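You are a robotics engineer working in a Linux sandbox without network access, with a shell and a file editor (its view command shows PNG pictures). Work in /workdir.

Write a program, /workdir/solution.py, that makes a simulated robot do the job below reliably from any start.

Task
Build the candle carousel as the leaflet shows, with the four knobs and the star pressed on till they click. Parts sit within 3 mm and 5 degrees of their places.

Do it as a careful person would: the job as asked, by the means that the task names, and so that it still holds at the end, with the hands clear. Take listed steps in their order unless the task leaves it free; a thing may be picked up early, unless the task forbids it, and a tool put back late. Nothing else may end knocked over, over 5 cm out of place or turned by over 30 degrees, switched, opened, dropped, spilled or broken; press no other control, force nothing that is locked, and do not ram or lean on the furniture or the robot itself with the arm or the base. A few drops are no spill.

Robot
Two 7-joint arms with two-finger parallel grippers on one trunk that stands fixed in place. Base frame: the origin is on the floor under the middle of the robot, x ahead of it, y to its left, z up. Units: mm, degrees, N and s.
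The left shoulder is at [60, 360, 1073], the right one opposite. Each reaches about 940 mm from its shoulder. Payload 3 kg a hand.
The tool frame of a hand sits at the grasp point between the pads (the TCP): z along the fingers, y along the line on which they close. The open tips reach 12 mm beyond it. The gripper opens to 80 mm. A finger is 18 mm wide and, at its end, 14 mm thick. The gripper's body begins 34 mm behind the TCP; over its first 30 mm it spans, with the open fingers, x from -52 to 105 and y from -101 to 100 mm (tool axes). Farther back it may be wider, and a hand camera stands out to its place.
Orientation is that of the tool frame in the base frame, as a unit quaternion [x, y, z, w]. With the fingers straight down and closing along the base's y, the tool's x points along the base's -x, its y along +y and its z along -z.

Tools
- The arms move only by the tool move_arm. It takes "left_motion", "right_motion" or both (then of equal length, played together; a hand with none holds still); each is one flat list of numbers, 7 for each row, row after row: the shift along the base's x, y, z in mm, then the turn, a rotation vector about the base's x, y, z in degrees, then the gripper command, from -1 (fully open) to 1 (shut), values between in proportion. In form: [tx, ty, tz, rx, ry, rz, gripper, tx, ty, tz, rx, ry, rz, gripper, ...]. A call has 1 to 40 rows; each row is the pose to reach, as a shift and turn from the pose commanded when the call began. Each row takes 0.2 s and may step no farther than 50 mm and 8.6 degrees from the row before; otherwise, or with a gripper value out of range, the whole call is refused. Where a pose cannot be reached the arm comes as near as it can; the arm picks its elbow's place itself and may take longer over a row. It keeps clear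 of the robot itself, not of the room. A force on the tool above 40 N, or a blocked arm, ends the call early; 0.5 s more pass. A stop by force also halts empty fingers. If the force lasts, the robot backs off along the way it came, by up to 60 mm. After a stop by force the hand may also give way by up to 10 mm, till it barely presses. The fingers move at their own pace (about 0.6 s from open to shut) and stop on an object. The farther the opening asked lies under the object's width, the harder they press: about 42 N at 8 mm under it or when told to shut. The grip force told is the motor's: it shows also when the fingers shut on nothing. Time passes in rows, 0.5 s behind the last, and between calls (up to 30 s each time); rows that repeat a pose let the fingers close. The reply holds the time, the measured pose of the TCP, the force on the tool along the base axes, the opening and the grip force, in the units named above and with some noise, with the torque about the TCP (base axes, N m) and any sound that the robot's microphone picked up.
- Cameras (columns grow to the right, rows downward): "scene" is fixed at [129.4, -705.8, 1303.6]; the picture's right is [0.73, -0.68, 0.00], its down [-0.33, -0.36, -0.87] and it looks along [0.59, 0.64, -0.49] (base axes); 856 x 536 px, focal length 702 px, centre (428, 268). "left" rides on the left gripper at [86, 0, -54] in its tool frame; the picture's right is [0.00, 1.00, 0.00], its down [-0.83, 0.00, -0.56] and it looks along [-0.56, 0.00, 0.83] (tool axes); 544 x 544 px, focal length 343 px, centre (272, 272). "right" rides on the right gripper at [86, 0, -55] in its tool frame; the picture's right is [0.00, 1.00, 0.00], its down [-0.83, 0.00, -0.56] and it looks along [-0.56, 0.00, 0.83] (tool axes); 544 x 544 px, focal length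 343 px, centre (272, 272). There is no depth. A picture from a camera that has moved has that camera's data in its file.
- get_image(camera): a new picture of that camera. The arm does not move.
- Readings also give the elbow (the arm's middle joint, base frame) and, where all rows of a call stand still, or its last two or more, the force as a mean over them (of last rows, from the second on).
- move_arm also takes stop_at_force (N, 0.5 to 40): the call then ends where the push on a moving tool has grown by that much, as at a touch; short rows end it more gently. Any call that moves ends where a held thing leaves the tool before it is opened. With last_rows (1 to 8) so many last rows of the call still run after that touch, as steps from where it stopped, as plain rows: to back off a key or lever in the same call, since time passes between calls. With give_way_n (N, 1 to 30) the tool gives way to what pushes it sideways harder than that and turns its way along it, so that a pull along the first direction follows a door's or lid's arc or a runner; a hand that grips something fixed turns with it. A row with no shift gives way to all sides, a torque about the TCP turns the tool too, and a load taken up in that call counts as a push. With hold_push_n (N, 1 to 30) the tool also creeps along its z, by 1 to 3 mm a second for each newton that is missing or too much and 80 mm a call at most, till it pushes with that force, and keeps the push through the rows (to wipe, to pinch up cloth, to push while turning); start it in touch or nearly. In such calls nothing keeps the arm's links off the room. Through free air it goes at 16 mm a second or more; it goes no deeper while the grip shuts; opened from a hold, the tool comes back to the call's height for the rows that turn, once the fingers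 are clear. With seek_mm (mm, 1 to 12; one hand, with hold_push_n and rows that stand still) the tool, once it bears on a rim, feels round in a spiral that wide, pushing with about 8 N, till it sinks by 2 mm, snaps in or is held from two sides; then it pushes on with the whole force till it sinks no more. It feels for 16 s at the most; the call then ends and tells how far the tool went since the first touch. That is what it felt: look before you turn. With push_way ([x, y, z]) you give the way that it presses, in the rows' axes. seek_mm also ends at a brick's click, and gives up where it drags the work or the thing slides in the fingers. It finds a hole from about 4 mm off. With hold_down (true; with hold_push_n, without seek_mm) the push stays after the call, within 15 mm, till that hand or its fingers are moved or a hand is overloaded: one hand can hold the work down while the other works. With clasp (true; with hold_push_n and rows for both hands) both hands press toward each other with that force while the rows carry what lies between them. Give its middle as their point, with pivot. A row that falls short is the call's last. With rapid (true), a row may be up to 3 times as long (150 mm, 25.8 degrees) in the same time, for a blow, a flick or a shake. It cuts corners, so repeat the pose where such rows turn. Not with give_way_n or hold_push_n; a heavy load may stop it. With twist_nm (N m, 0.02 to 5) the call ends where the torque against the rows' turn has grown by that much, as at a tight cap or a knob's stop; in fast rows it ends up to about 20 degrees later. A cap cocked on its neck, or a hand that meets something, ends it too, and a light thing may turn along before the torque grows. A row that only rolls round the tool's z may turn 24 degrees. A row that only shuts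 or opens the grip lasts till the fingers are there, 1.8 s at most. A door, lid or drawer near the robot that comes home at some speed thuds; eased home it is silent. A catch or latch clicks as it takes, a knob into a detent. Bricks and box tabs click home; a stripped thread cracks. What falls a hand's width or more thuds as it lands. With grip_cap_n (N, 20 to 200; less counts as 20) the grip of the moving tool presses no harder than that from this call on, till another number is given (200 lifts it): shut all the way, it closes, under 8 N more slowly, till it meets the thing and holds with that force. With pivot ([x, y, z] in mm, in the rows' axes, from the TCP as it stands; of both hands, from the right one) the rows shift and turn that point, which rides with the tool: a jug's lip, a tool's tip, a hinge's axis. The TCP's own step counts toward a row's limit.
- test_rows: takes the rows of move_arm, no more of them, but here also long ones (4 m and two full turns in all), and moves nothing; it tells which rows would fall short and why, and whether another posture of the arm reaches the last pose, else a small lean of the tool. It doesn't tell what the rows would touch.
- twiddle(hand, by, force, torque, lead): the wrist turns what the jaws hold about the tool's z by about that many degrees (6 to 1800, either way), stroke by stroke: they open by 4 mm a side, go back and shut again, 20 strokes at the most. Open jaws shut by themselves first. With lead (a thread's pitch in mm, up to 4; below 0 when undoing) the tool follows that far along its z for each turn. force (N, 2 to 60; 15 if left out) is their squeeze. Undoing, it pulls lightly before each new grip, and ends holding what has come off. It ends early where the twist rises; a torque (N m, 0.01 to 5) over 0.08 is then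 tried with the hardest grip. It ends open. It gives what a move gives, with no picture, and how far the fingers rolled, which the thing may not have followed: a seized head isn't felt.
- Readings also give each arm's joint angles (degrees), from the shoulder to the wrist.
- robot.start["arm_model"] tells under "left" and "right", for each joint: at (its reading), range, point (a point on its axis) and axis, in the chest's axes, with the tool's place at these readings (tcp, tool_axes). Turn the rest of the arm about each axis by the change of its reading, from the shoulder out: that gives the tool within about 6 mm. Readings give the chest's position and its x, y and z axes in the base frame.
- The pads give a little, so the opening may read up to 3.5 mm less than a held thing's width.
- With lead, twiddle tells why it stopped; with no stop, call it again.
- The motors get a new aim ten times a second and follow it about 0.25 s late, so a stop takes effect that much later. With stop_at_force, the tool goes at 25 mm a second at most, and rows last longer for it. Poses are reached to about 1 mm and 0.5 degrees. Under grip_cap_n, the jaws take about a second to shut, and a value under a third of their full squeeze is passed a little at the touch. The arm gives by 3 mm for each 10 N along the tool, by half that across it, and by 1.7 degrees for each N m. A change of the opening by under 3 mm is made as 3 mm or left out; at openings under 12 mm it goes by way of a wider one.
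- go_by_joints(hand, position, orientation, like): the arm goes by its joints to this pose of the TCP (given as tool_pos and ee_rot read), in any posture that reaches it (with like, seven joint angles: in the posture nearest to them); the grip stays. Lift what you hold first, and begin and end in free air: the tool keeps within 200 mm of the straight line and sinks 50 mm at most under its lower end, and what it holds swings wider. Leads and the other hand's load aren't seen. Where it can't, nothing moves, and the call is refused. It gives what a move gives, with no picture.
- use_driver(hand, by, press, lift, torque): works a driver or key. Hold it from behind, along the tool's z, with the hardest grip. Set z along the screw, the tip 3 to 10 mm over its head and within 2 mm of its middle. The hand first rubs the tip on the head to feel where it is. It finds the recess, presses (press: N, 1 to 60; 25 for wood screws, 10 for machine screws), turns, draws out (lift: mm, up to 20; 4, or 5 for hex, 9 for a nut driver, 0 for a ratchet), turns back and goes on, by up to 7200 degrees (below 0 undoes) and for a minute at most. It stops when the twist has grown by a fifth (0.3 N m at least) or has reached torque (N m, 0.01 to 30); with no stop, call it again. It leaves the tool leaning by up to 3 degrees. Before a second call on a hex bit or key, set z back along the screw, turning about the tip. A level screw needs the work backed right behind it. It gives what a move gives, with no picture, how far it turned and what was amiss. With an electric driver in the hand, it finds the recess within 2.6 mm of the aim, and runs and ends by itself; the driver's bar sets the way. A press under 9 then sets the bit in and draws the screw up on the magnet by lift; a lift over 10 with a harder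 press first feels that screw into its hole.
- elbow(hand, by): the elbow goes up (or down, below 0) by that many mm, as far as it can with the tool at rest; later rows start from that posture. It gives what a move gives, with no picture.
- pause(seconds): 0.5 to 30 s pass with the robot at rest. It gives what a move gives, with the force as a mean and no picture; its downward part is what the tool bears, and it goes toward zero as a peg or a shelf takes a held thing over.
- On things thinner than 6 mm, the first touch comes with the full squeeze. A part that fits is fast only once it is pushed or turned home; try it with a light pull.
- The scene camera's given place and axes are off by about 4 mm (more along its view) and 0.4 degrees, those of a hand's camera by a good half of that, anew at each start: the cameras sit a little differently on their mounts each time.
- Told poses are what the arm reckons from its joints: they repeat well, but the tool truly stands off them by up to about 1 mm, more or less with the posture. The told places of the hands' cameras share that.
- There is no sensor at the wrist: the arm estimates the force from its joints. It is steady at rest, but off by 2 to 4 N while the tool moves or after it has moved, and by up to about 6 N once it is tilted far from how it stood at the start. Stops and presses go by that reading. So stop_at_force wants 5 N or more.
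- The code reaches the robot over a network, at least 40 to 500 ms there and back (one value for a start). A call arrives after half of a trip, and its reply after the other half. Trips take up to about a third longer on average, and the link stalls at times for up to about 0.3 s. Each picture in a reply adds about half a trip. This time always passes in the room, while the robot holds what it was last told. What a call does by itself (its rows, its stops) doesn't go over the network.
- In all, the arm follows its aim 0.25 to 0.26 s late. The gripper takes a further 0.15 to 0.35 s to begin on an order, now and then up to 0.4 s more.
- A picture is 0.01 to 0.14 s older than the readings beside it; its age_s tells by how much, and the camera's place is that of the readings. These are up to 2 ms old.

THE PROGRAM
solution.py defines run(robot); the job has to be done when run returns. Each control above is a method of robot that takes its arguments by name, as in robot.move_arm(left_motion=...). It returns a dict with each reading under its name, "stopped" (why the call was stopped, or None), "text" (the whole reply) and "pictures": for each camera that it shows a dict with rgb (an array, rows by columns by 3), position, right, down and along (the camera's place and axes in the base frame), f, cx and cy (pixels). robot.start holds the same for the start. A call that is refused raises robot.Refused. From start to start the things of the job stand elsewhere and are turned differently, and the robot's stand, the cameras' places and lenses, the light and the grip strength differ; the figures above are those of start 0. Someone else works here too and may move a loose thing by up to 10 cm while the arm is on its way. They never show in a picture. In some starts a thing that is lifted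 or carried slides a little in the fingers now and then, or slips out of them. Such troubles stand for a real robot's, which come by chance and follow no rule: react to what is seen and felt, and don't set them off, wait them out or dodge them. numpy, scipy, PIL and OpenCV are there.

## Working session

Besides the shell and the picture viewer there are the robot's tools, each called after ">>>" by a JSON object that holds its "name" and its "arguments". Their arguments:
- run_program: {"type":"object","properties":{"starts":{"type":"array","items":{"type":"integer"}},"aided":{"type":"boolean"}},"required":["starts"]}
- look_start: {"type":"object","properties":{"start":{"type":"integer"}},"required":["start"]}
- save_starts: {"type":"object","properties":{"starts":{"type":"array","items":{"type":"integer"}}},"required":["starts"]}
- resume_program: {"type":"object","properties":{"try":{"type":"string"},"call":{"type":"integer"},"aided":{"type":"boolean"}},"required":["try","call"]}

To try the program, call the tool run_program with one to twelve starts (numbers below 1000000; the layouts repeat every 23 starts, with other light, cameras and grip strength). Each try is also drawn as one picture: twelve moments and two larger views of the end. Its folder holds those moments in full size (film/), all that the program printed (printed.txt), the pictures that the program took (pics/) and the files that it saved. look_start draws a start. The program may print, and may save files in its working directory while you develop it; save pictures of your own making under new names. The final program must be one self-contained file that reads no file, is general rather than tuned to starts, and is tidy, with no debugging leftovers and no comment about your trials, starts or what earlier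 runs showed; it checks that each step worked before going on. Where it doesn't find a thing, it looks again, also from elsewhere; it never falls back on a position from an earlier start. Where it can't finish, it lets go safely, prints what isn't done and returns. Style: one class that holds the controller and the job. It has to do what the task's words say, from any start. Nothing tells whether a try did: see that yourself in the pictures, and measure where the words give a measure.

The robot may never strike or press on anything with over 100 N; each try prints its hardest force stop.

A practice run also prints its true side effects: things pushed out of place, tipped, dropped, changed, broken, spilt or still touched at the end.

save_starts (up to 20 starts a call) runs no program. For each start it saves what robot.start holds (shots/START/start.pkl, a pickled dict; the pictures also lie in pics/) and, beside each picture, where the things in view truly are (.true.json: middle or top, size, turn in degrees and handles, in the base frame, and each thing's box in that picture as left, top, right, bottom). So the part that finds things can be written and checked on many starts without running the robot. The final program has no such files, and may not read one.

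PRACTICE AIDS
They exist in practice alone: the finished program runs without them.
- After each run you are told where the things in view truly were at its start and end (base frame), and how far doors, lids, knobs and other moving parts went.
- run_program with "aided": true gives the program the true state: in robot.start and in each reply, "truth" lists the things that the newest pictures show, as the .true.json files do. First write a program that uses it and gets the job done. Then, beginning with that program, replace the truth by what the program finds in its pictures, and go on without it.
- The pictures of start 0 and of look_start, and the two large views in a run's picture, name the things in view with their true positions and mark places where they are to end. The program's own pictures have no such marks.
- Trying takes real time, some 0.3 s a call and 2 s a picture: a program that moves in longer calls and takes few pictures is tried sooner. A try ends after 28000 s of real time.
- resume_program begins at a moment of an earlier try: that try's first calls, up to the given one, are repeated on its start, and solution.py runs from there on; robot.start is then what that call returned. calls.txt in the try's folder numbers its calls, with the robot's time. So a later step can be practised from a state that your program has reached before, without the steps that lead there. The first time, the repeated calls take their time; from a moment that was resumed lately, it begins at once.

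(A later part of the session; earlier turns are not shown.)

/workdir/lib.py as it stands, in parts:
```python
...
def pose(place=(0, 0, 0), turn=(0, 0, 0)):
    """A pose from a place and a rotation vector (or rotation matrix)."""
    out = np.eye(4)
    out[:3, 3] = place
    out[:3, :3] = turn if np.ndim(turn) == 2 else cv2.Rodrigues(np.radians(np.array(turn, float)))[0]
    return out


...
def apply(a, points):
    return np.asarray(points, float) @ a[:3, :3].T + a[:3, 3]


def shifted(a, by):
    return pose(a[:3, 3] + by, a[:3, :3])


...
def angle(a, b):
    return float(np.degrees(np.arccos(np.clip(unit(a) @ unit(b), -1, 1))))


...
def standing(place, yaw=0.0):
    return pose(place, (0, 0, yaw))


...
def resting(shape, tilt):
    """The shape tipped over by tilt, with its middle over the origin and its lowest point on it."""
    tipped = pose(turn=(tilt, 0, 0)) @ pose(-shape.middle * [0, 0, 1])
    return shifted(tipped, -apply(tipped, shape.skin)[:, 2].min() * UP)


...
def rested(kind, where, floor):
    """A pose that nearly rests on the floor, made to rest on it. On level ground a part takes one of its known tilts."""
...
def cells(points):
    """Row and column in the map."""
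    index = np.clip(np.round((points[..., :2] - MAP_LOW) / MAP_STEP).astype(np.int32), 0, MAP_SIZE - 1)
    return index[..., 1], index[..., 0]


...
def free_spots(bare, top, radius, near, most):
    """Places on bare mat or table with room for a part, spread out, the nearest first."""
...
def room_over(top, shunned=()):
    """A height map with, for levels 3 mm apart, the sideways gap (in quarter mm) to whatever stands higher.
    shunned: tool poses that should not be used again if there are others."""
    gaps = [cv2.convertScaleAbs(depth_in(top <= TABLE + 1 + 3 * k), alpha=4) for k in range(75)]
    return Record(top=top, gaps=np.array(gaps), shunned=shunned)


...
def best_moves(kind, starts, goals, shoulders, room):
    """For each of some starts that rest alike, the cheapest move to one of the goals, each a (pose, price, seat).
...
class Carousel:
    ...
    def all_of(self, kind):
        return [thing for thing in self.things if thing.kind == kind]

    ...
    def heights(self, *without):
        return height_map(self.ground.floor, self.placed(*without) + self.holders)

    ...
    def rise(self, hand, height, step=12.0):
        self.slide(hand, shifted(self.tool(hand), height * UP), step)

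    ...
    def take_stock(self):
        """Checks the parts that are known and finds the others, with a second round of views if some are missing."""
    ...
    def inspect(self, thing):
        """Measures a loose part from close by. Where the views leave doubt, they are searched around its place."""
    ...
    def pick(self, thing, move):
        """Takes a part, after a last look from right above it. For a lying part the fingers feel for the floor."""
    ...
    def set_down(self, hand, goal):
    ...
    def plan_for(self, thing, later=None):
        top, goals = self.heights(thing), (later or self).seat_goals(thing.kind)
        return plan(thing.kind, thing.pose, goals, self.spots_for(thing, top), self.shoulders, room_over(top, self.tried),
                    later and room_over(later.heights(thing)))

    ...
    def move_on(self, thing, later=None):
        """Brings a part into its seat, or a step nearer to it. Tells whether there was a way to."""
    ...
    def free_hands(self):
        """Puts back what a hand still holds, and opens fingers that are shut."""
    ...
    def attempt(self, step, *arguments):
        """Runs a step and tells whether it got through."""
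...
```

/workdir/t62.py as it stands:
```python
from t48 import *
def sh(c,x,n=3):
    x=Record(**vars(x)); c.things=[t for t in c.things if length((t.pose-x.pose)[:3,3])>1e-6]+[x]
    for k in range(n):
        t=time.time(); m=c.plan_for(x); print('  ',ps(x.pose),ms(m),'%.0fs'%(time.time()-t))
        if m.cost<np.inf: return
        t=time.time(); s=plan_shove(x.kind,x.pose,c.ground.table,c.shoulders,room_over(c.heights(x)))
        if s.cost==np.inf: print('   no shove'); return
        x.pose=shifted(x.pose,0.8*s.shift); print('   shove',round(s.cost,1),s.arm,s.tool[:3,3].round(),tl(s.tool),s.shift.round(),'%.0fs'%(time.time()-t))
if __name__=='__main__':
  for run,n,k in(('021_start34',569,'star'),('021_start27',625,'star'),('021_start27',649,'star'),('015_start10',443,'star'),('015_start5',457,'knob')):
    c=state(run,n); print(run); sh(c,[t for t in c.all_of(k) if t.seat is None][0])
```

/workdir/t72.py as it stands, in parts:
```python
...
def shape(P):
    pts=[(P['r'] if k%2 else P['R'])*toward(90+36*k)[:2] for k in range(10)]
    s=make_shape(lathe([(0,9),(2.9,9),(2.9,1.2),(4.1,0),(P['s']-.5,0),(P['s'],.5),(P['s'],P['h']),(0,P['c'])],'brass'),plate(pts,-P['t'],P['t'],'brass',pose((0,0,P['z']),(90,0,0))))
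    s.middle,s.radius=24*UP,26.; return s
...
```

```bash
cd /workdir && cat t64.py; cat t21.py | head -30; ls runs | grep -v "^00\|^01[0-3]" | tr '\n' ' '
```

```text
# dry run of the whole job on the first stock of a run
from t62 import *
def dry(run):
    D=load(run); st=D.stocks[0]; c=offline(*st); c.early_moves=0; c.base_in_reach=True; log=[]; t0=time.time()
    ins={}
    for l in open(f'runs/{run}/log.txt'):
        pass
    def move_on(x,later=None):
        m=c.plan_for(x,later)
        if m.cost==np.inf:
            s=plan_shove(x.kind,x.pose,c.ground.table,c.shoulders,room_over(c.heights(x)))
            if s.cost==np.inf: log.append(f'NOWAY({x.kind} {ps(x.pose)})'); return False
            x.pose=shifted(x.pose,0.8*s.shift); log.append(f'SHOVE({x.kind})'); return True
        T=m.goal@m.style.grasp
        if m.seat is None or m.cost>7 or T[2,0]<-0.6: log.append('%s%s:%.0f%s%s%s'%('EARLY-' if later else '',x.kind,m.cost,'' if m.seat is not None else '>t%d'%angle(m.goal[:3,2],UP),' len' if m.style.lying and m.style.width in(21,54,40) else '',' under' if T[2,0]<-0.6 else ''))
        x.pose,x.seat=m.goal,m.seat
        if m.seat is None and m.goal[2,2]>0.7: x.pose=standing((*m.goal[:2,3],c.ground.floor[cells(m.goal[:3,3])]),heading(m.goal[:3,0]))
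        elif m.seat is None: x.pose=rested(PARTS[x.kind].shape,shifted(x.pose,-0.01*UP),c.ground.floor); x.pose=shifted(x.pose,sinking(PARTS[x.kind].shape,x.pose,c.ground.floor)[0]*UP)
        return True
    c.move_on=move_on; c.inspect=lambda x:None
    for x in c.things:
        if PARTS[x.kind].topples: x.pose=rested(PARTS[x.kind].shape,x.pose,c.ground.floor)
    goal=c.working_place(); c.clear_lane(goal); c.base().pose=pose(goal,c.base().pose[:3,:3])
    try:
        for n in range(45):
            if c.unfinished(): c.next_step(False)
    except RuntimeError as e: log.append('FAIL '+str(e))
    return '%s %.0fs %s %s'%(run,time.time()-t0,c.unfinished() or '',' | '.join(log))
if __name__=='__main__':
    from multiprocessing import Pool
    runs=sys.argv[1:] or sorted(os.path.basename(r) for r in glob.glob('runs/01[45]_*')+glob.glob('runs/021_*'))
    with Pool(2) as p:
        for r in p.imap(dry,runs): print(r,flush=True)
from ana import *
def tl(T): return '%d/%d'%(round(angle(T[:3,2],-UP)*np.sign(-T[2,0]+1e-6)),round(heading(-T[:3,0])))
def dry(c,pull=True):
    base=c.things[0]
    rows,_=cells(base.pose[:3,3]+np.outer(np.arange(-60,61,20),(0,1,0)))
    front=place_of(rows,c.ground.table[rows].argmax(1))[:,0].max()
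    p=base.pose[0,3]-max(front+108,640); print('base',base.pose[:2,3].round(),'pull',round(p))
    if pull and p>0: base.pose=shifted(base.pose,(-p,0,0))
    for kind in list(PARTS)[1:]:
        out=''; t=time.time()
        for n in range(12):
            if not c.free_seats(kind): break
            loose=[x for x in c.all_of(kind) if x.seat is None]
            if not loose: out+=' MISSING'; break
            ms=[c.plan_for(x,c.seat_goals(kind)) for x in loose]; i=int(np.argmin([m.cost for m in ms])); m=ms[i]; x=loose[i]
            if m.cost==np.inf: out+=' NOWAY '+ps(x.pose); x.seat=c.free_seats(kind)[0]; x.pose=c.seat_pose(kind,x.seat); continue
            out+=' [%.1f %s %s>%s%s]'%(m.cost,'LR'[m.arm],tl(m.start@m.style.grasp),tl(m.goal@m.style.grasp),'' if m.seat is not None else ' via(%d,%d,t%d)'%(*m.goal[:2,3],angle(m.goal[:3,2],UP)))
            x.pose,x.seat=m.goal,m.seat
            if m.seat is None and m.goal[2,2]>0.7: x.pose=standing((*m.goal[:2,3],c.ground.floor[cells(m.goal[:3,3])]),heading(m.goal[:3,0]))
        print(' ',kind,'%.0fs'%(time.time()-t),out,flush=True)
if __name__=='__main__':
    for r in sys.argv[1:]:
        D=load(r); c=offline(*D.stocks[0])
        for t in c.all_of('knob'): t.pose=standing((*apply(t.pose,PARTS['knob'].shape.middle)[:2],748))
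        dry(c)
014_start0 014_start13 014_start3 014_start6 014_start7 014_start9 015_start1 015_start10 015_start12 015_start15 015_start19 015_start5 015_start8 015_start9 016_start0 017_start19 018_start19 019_start19 020_start19 021_start25 021_start27 021_start34 021_start36 021_start37 021_start39 021_start40 021_start45 022_start18 022_start20 022_start27 022_start34 022_start36 022_start40 022_start45 023_start16 023_start21 024_start18 025_start18 026_start18 027_start18 028_start18 029_start18 030_start18 031_start4600 031_start4602 031_start4626 031_start4629 
```

```bash
cd /workdir && python - <<'E'
t=open('t64.py').read()
t=t.replace("rested(PARTS[x.kind].shape,","rested(x.kind,").replace("in(21,54,40)","in(21,54,39.5)")
t=t.replace("        return True\n    c.move_on","        if m.seat is None:\n            mid=apply(x.pose,PARTS[x.kind].shape.middle); x.pose=standing(mid+rng.normal(0,1.5,3)*(1,1,0),rng.normal(0,3))@pose(-mid)@x.pose\n        return True\n    c.move_on")
t=t.replace("    ins={}\n","    rng=np.random.default_rng(1); PARTS['star'].topples=int(os.environ.get('TOP',9))\n")
t=t.replace("sorted(os.path.basename(r) for r in glob.glob('runs/01[45]_*')+glob.glob('runs/021_*'))","list({int(r.split('start')[1])%23:os.path.basename(r) for r in sorted(glob.glob('runs/01[45]_*')+glob.glob('runs/02[12]_*'))}.values())")
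open('t64.py','w').write(t)
E
time TOP=18 python t64.py 2>&1 | cut -c1-250
```

```text
014_start0 53s  knob:11>t90 | star:8>t8
022_start36 39s  star:14>t103 | star:8>t8
014_start3 34s  star:9>t17
014_start6 33s  
014_start7 33s  star:8>t8
015_start9 46s  EARLY-star:11>t17 | SHOVE(knob)
015_start1 35s  star:8>t8
015_start10 41s  EARLY-tree:9>t3 | star:15>t103 | star:8>t8
015_start12 56s  knob:11>t90 | star:14>t103 | star:8>t8
015_start15 43s  EARLY-tree:11>t92 | star:14>t17
015_start19 60s  EARLY-tree:7>t0 | knob:7>t90 | star:9>t8
015_start5 59s  knob:15>t90 | knob:5 under | star:17>t103 len | star:8>t8
015_start8 34s  tree:5 under
021_start25 35s  star:8>t8
022_start27 34s  star:19>t103 len | star:8>t8
022_start34 65s  tree:7 under | EARLY-star:15>t103 | knob:10>t90 len | star:8>t8
021_start37 32s  star:12>t17
021_start39 35s  EARLY-star:12>t17
022_start40 60s  EARLY-tree:10>t0 | knob:11>t90 | star:8>t8
022_start45 54s  tree:9>t92 | star:15>t103 len | star:8>t8
022_start18 42s  EARLY-knob:6>t0 | star:15>t103 len | star:8>t8
022_start20 37s  star:21>t103 len | star:8>t8
real	8m3.911s
user	15m21.762s
sys	0m28.870s
```

```bash
cd /workdir && cat > exp_star.py <<'E'
import sys
def experiment(c):
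    rng=np.random.default_rng(NUMBER); kind='star'; out=[]; L=sys.modules['lib']; sd=L.set_downs; lean=[9]; c.take_stock=lambda: type(c).take_stock(c)
    L.set_downs=lambda k,r,o,leans,turns: sd(k,r,o,{lean[0]} if turns>1 else leans,turns)
    def step(doubt):
        if doubt: c.free_hands(); c.take_stock()
        if not c.all_of(kind): raise RuntimeError('no star')
        t=c.all_of(kind)[0]; c.inspect(t)
        if t.pose[2,2]>0.9:
            out.append('U'); lean[0]=27-lean[0]; top=c.heights(t); spots=free_spots(c.ground.bare&(top==c.ground.floor),top,20,(750,300),40)
            goals=[(shifted(standing(spots[i],rng.uniform(0,360))@resting(PARTS[kind].shape,50),4*UP),rng.uniform(0,3),None) for i in rng.integers(len(spots),size=40)]
            m=best_moves(kind,[t.pose],goals,c.shoulders,room_over(top))[0]; h=c.pick(t,m); c.rise(h,22,5.0); c.set_down(h,m.goal)
            s=c.all_of(kind)[0]; s.pose=m.goal@pose(turn=(53,0,0)); s.pose=shifted(s.pose,(c.ground.floor[cells(s.pose[:3,3])]-apply(s.pose,PARTS[kind].shape.skin)[:,2].min())*UP); c.tried=[]
        else:
            m=c.plan_for(t)
            out.append('x' if m.cost==np.inf else 's%d/%d'%(angle(m.goal[:3,2],UP),angle((m.start@m.style.grasp)[:3,2],-UP)) if m.goal[2,2]>0.8 else 'l'); c.move_on(t)
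    ok=True
    for i in range(26):
        ok=c.attempt(step,not ok)
        if not ok: out.append('!')
    print(' '.join(out))
E
cp exp_star.py exp.py; echo '["022_start18",455]' > resume.json
```

```text
(no output)
```

>>> {"name": "resume_program", "arguments": {"try": "022_start18", "call": 455}}

```text
start 18: the program ran to its end; ended at 1801 s after 268 calls; force stops 0; side effects: none; picture: runs/032_start18/film.png
truly, at the start (base frame, mm): carousel base middle [735.0, 60.0, 758.0], turned -90.0 degrees; steel spindle middle [834.0, 247.0, 833.0], turned -93.0 degrees; white turntable middle [671.0, 456.0, 769.0], turned -169.0 degrees; fir tree middle [785.0, 291.0, 775.0], turned -118.0 degrees; fir tree middle [685.0, 193.0, 767.0], turned 70.0 degrees; fir tree middle [576.0, 278.0, 767.0], turned -168.0 degrees; turned pillar middle [835.0, -110.0, 814.0], turned -90.0 degrees; turned pillar middle [835.0, -165.0, 814.0], turned -90.0 degrees; turned pillar middle [775.0, -110.0, 814.0], turned -90.0 degrees; turned pillar middle [775.0, -165.0, 814.0], turned -90.0 degrees; red cross brace middle [790.0, -282.0, 764.0], turned -45.0 degrees; little red candle middle [680.0, -120.0, 778.0], turned -90.0 degrees; little red candle middle [680.0, -186.0, 778.0], turned -90.0 degrees; little red candle middle [680.0, -252.0, 778.0], turned -90.0 degrees; little red candle middle [680.0, -318.0, 778.0], turned -90.0 degrees; fan wheel middle [855.0, 428.0, 759.0], turned -75.0 degrees
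truly, at the end (base frame, mm): carousel base middle [641.0, 59.0, 758.0], turned -89.0 degrees; white turntable middle [641.0, 59.0, 795.0], turned 94.0 degrees; fir tree middle [623.0, 86.0, 815.0], turned -174.0 degrees; fir tree middle [673.0, 61.0, 815.0], turned -29.0 degrees; fir tree middle [627.0, 29.0, 815.0], turned -165.0 degrees; turned pillar middle [592.0, 9.0, 824.0], turned -69.0 degrees; turned pillar middle [691.0, 11.0, 824.0], turned -12.0 degrees; red cross brace middle [640.0, 59.0, 877.0], turned -43.0 degrees; little red candle middle [722.0, 61.0, 791.0], turned 152.0 degrees; little red candle middle [643.0, -22.0, 791.0], turned -43.0 degrees; little red candle middle [560.0, 57.0, 791.0], turned -59.0 degrees; little red candle middle [639.0, 140.0, 791.0], turned -44.0 degrees; fan wheel middle [641.0, 59.0, 905.0], turned -153.0 degrees; pillar knob middle [691.0, 11.0, 888.0], turned -131.0 degrees; brass star middle [574.0, -73.0, 746.0], turned 158.0 degrees; pillar board middle [727.0, -220.0, 752.0], turned -90.0 degrees
Hitch: the star slipped out of the hand
Hitch: the star slipped out of the hand
Hitch: the star slipped out of the hand
Hitch: the star did not come between the fingers
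l ! l ! s8/34 ! l ! x x x x x x x x x x x x x x x x x x x x x x
```

```bash
cd /workdir; grep -v "view \|stock \|look_at\|STATE" runs/032_start18/log.txt | sed 's/j\[[^]]*\]//; s/; the commanded.*//' | grep -v "w\(79\|80\)\.[0-9] *$" | grep -v "^> plan_for\|^< plan_for move" | cut -c1-200 | head -75
```

```text
> inspect star(597.3 377.4 758.7 | t100.3 az-40 yaw48.4)  [0]
   = star(597.2 377.1 758.5 | t103.3 az-40 yaw48.4)
> pick star(597.2 377.1 758.5 | t103.3 az-40 yaw48.4) move[15.0 arm0 seatNone open55 pick(612.0 364.8 762.4 | t180.0 az-29 yaw-129.9) put(701.2 286.9 762.4 | t172.7 az91 yaw91.7)]  [13]
  #460 1152s l n15 d(-3.3 1.7 -29.7) -> [611.4, 364.1, 789.5] F[-0.4, 0.9, 0.7] w54.9   
  #461 1154s l n6 d(0.6 0.7 -7.1) -> [612.9, 364.9, 783.0] F[-0.4, 0.5, 1.3] w54.9   
  #463 1157s l n12 d(-1.1 -0.0 -24.6){'stop_at_force': 6} -> [611.8, 364.4, 760.3] F[-2.9, 0.5, 5.0] w54.6   
  #464 1159s l n3 d(0.0 0.0 0.0) -> [612.3, 364.3, 760.3] F[-0.4, -0.7, 4.3] w38.8   
     fit pick 0.46/577 (597.2 377.3 758.4 | t103.0 az-40 yaw48.6) d[-0.1  0.2 -0.1]
  #465 1161s l n6 d(0.0 0.0 22.0) -> [611.4, 364.9, 780.4] F[-0.7, 0.5, 0.3] w0.0  stopped in row 6 (left hand): the held thing left the tool
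> free_hands   [27]
  #466 1162s l n3 d(0.0 0.0 0.0) -> [611.4, 364.9, 780.4] F[-0.6, 0.5, 0.5] w12.0   
  #467 1164s l n4 d(0.0 0.0 30.0) -> [611.4, 364.9, 810.3] F[0.0, 0.4, 0.9] w12.0   
> inspect star(600.6 378.9 759.2 | t101.7 az-44 yaw47.9)  [73]
   = star(600.6 378.5 758.5 | t103.3 az-44 yaw48.0)
> pick star(600.6 378.5 758.5 | t103.3 az-44 yaw48.0) move[13.9 arm0 seatNone open45 pick(621.0 359.0 762.9 | t170.0 az136 yaw136.2) put(607.8 -183.5 766.3 | t167.4 az22 yaw59.5)]  [93]
  #498 1233s l n9 d(3.3 -3.8 -36.0) -> [621.7, 358.8, 782.7] F[-2.0, -1.0, 0.7] w44.7   
  #500 1236s l n12 d(-0.9 0.0 -23.8){'stop_at_force': 6} -> [621.0, 358.9, 761.6] F[-0.8, 0.8, 1.5] w44.7  stopped in row 12 (left hand): the force on the tool changed by as much as was asked
  #501 1238s l n3 d(0.0 0.0 0.0) -> [621.0, 359.0, 761.6] F[-0.6, 0.8, 1.5] w29.0   
     fit pick 0.49/668 (600.4 378.4 758.2 | t102.7 az-44 yaw47.9) d[-0.2 -0.1 -0.3]
  #502 1240s l n6 d(0.0 0.0 22.0) -> [621.1, 359.1, 783.4] F[-0.5, -0.2, 0.2] w29.0   
> set_down left (623.2 -159.8 762.0 | t103.3 az-120 yaw-30.0)  [103]
  #503 1247s l n32 d(-13.1 -542.6 7.8) -> [607.8, -183.6, 791.4] F[-1.4, 1.0, 1.0] w29.0   
 > measure_held left .  [111]
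     fit measure_held 0.52/815 (623.3 -158.9 788.7 | t102.6 az-120 yaw-29.5) d[0.2 0.8 0.3]
 < measure_held True
  #505 1249s l n13 d(-0.4 -0.5 -28.0){'stop_at_force': 6.0} -> [607.1, -183.8, 771.2] F[-1.0, -0.2, 1.4] w0.0  stopped in row 6 (left hand): the held thing left the tool
!! set_down: RuntimeError('the star slipped out of the hand')
> free_hands   [113]
  #506 1250s l n3 d(0.0 0.0 0.0) -> [607.2, -183.8, 771.1] F[-1.0, 0.0, 1.5] w12.0   
  #507 1252s l n4 d(0.0 0.0 30.0) -> [607.3, -183.7, 801.4] F[-1.1, -0.2, -0.6] w12.0   
> inspect star(617.9 -157.3 759.2 | t104.4 az-110 yaw-21.2)  [160]
   = star(618.3 -157.1 758.5 | t103.3 az-110 yaw-21.7)
> pick star(618.3 -157.1 758.5 | t103.3 az-110 yaw-21.7) move[7.8 arm1 seatNone open45 pick(608.6 -183.6 764.8 | t146.0 az70 yaw-110.1) put(634.0 -197.4 776.8 | t119.6 az-52 yaw-49.8)]  [176]
  #538 1320s r n11 d(-2.0 -5.2 -27.6) -> [608.5, -183.4, 791.0] F[-1.9, -0.7, -0.3] w44.9   
  #539 1322s r n1 d(0.0 0.0 0.0){'hand': 'right', 'by': 300} -> [608.6, -183.6, 791.1] F[-3.0, -2.1, -0.6] w44.9   {'right hand out of reach, approached as far as the arm can': 'row 1'}
  #541 1326s r n14 d(-0.3 0.1 -30.3){'stop_at_force': 6} -> [608.6, -183.6, 763.1] F[-2.1, -1.4, 1.9] w44.9  stopped in row 14 (right hand): the force on the tool changed by as much as was asked
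  #542 1328s r n3 d(0.0 0.0 0.0) -> [608.6, -183.5, 763.1] F[-2.0, -1.1, 1.4] w29.0   
     fit pick 0.34/540 (617.5 -158.1 758.5 | t103.4 az-110 yaw-21.3) d[-0.8 -1.   0. ]
  #543 1329s r n6 d(0.0 0.0 22.0) -> [608.3, -183.5, 785.3] F[-2.5, -0.3, 0.0] w29.0   
> set_down right (638.8 -204.3 749.1 | t9.0 az-45 yaw45.0)  [190]
  #544 1331s r n19 d(23.9 -13.6 28.9) -> [614.3, -186.8, 798.6] F[-2.5, -0.7, -1.4] w0.0  stopped in row 7 (right hand): the held thing left the tool
!! set_down: RuntimeError('the star slipped out of the hand')
> free_hands   [191]
  #545 1332s r n3 d(0.0 0.0 0.0) -> [614.3, -187.0, 798.3] F[-2.4, -1.1, -0.7] w12.0   
  #546 1334s r n4 d(0.0 0.0 30.0) -> [613.6, -186.6, 828.2] F[-1.8, -0.9, -1.0] w12.0   
  #547 1338s r n20 d(-163.6 -263.4 221.8) -> [450.5, -450.1, 1050.5] F[-1.9, 0.3, 0.0] w12.0   
  #548 1340s r n1 d(0.0 0.0 0.0){'hand': 'right', 'position': [450.0, -450.0, 1050.0], 'orientation': [0, 1, 0, 0], 'like': [0, -25, 0, 147, 0, 58, 0]} -> [450.3, -449.9, 1050.0] F[-2.0, 0.7, -0.5] w1
> inspect star(595.9 -137.5 760.4 | t110.5 az-116 yaw-38.2)  [244]
   = star(595.9 -137.8 759.5 | t109.2 az-115 yaw-38.4)
> pick star(595.9 -137.8 759.5 | t109.2 az-115 yaw-38.4) move[18.0 arm1 seatNone open55 pick(587.9 -154.7 763.7 | t165.0 az-25 yaw154.6) put(554.2 209.5 758.3 | t160.8 az-12 yaw-20.0)]  [266]
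  #582 1420s r n20 d(137.6 295.3 -265.9) -> [587.7, -154.4, 783.6] F[-0.3, 0.0, -1.4] w55.0   
  #584 1423s r n12 d(0.3 -0.0 -23.9){'stop_at_force': 6} -> [588.6, -154.5, 761.9] F[-0.8, -0.3, 3.3] w55.2   
  #585 1429s r n3 d(0.0 0.0 0.0) -> [587.9, -152.5, 768.4] F[-6.6, 1.1, 16.6] w22.8   
!! pick: RuntimeError('the star did not come between the fingers')
     fit pick 0.42/635 (595.5 -137.3 759.6 | t109.6 az-115 yaw-38.6) d[-0.4  0.5  0. ]
> free_hands   [289]
  #586 1432s r n3 d(0.0 0.0 0.0) -> [587.3, -151.5, 772.1] F[-1.9, -0.4, -1.0] w35.0   
  #587 1433s r n4 d(0.0 0.0 30.0) -> [587.8, -154.5, 790.5] F[0.0, -1.6, -1.6] w35.0   
  #588 1437s r n19 d(-137.8 -295.5 259.5) -> [450.1, -449.8, 1049.9] F[1.5, 0.9, -1.5] w35.0   
> inspect star(576.9 -158.2 742.9 | t4.4 az171 yaw53.0)  [340]
   = star(591.7 -147.1 760.4 | t119.8 az-122 yaw-45.1)
< plan_for nomove
< plan_for nomove
> shove star(591.7 -147.1 760.4 | t119.8 az-122 yaw-45.1)  [363]
  #622 1521s r n19 d(145.8 253.1 -256.7) -> [595.8, -196.6, 792.9] F[-1.1, 1.4, -0.7] w0.0   
  #623 1525s r n14 d(0.2 -0.0 -32.3){'stop_at_force': 6} -> [595.9, -196.7, 761.3] F[-1.5, 1.7, -0.4] w0.0   
  #624 1532s r n34 d(-6.8 39.5 -0.7){'stop_at_force': 8} -> [589.1, -156.9, 760.5] F[-2.4, -0.3, -2.1] w0.0   
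  #625 1533s r n4 d(0.0 0.0 30.0) -> [589.1, -157.1, 790.6] F[-1.8, -0.6, -1.7] w0.0   
< shove True
> inspect star(586.1 -115.4 760.4 | t119.8 az-122 yaw-45.1)  [389]
   = star(590.8 -122.4 759.5 | t118.5 az-149 yaw-68.4)
< plan_for nomove
< plan_for nomove
> shove star(590.8 -122.4 759.5 | t118.5 az-149 yaw-68.4)  [401]
  #630 1551s r n14 d(-22.7 -34.6 -18.8) -> [552.5, -167.8, 794.7] F[-2.1, 0.1, -1.0] w0.0   
```

```bash
cd /workdir; ls; wc -l src/*.py lib.py; cat maxh.txt; cat resume.json
```

```text
__pycache__
ana.py
arm.py
build.py
cam.py
dev.py
ds.py
dv.py
e1.py
e2.py
e3.py
e4.py
e5.py
e6.py
ed.py
exp.json
exp.py
exp_arm.py
exp_drop.py
exp_star.py
harness.py
lg.sh
lib.py
maxh.txt
mont.py
pics
pk.py
prm.py
rect.py
resume.json
runs
shots
solution.py
solution_dev.py
src
src_ctx2
src_ctx3
src_ctx4
src_ctx5
src_ctx6
src_ctx7
src_ctx8
start0
stub.py
sv.py
t1.py
t10.py
t11.py
t12.py
t13.py
t14.py
t2.py
t20.py
t21.py
t22.py
t23.py
t24.py
t25.py
t26.py
t27.py
t28.py
t29.py
t3.py
t30.py
t31.py
t32.py
t33.py
t34.py
t35.py
t36.py
t37.py
t38.py
t4.py
t40.py
t41.py
t42.py
t43.py
t44.py
t45.py
t46.py
t47.py
t48.py
t49.py
t5.py
t50.py
t51.py
t52.py
t53.py
t54.py
t55.py
t6.py
t60.py
t61.py
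t62.py
t63.py
t64.py
t65.py
t66.py
t67.py
t7.py
t70.py
t71.py
t72.py
t73.py
t74.py
t75.py
t76.py
t77.py
t78.py
t79.py
t8.py
t80.py
t81.py
t9.py
tab.py
v
    79 src/a_head.py
   145 src/b_shapes.py
   177 src/c_parts.py
   172 src/d_vision.py
   262 src/e_search.py
   357 src/f_room.py
   687 src/g_job.py
  1879 lib.py
  3758 total
30
["022_start18",455]
```

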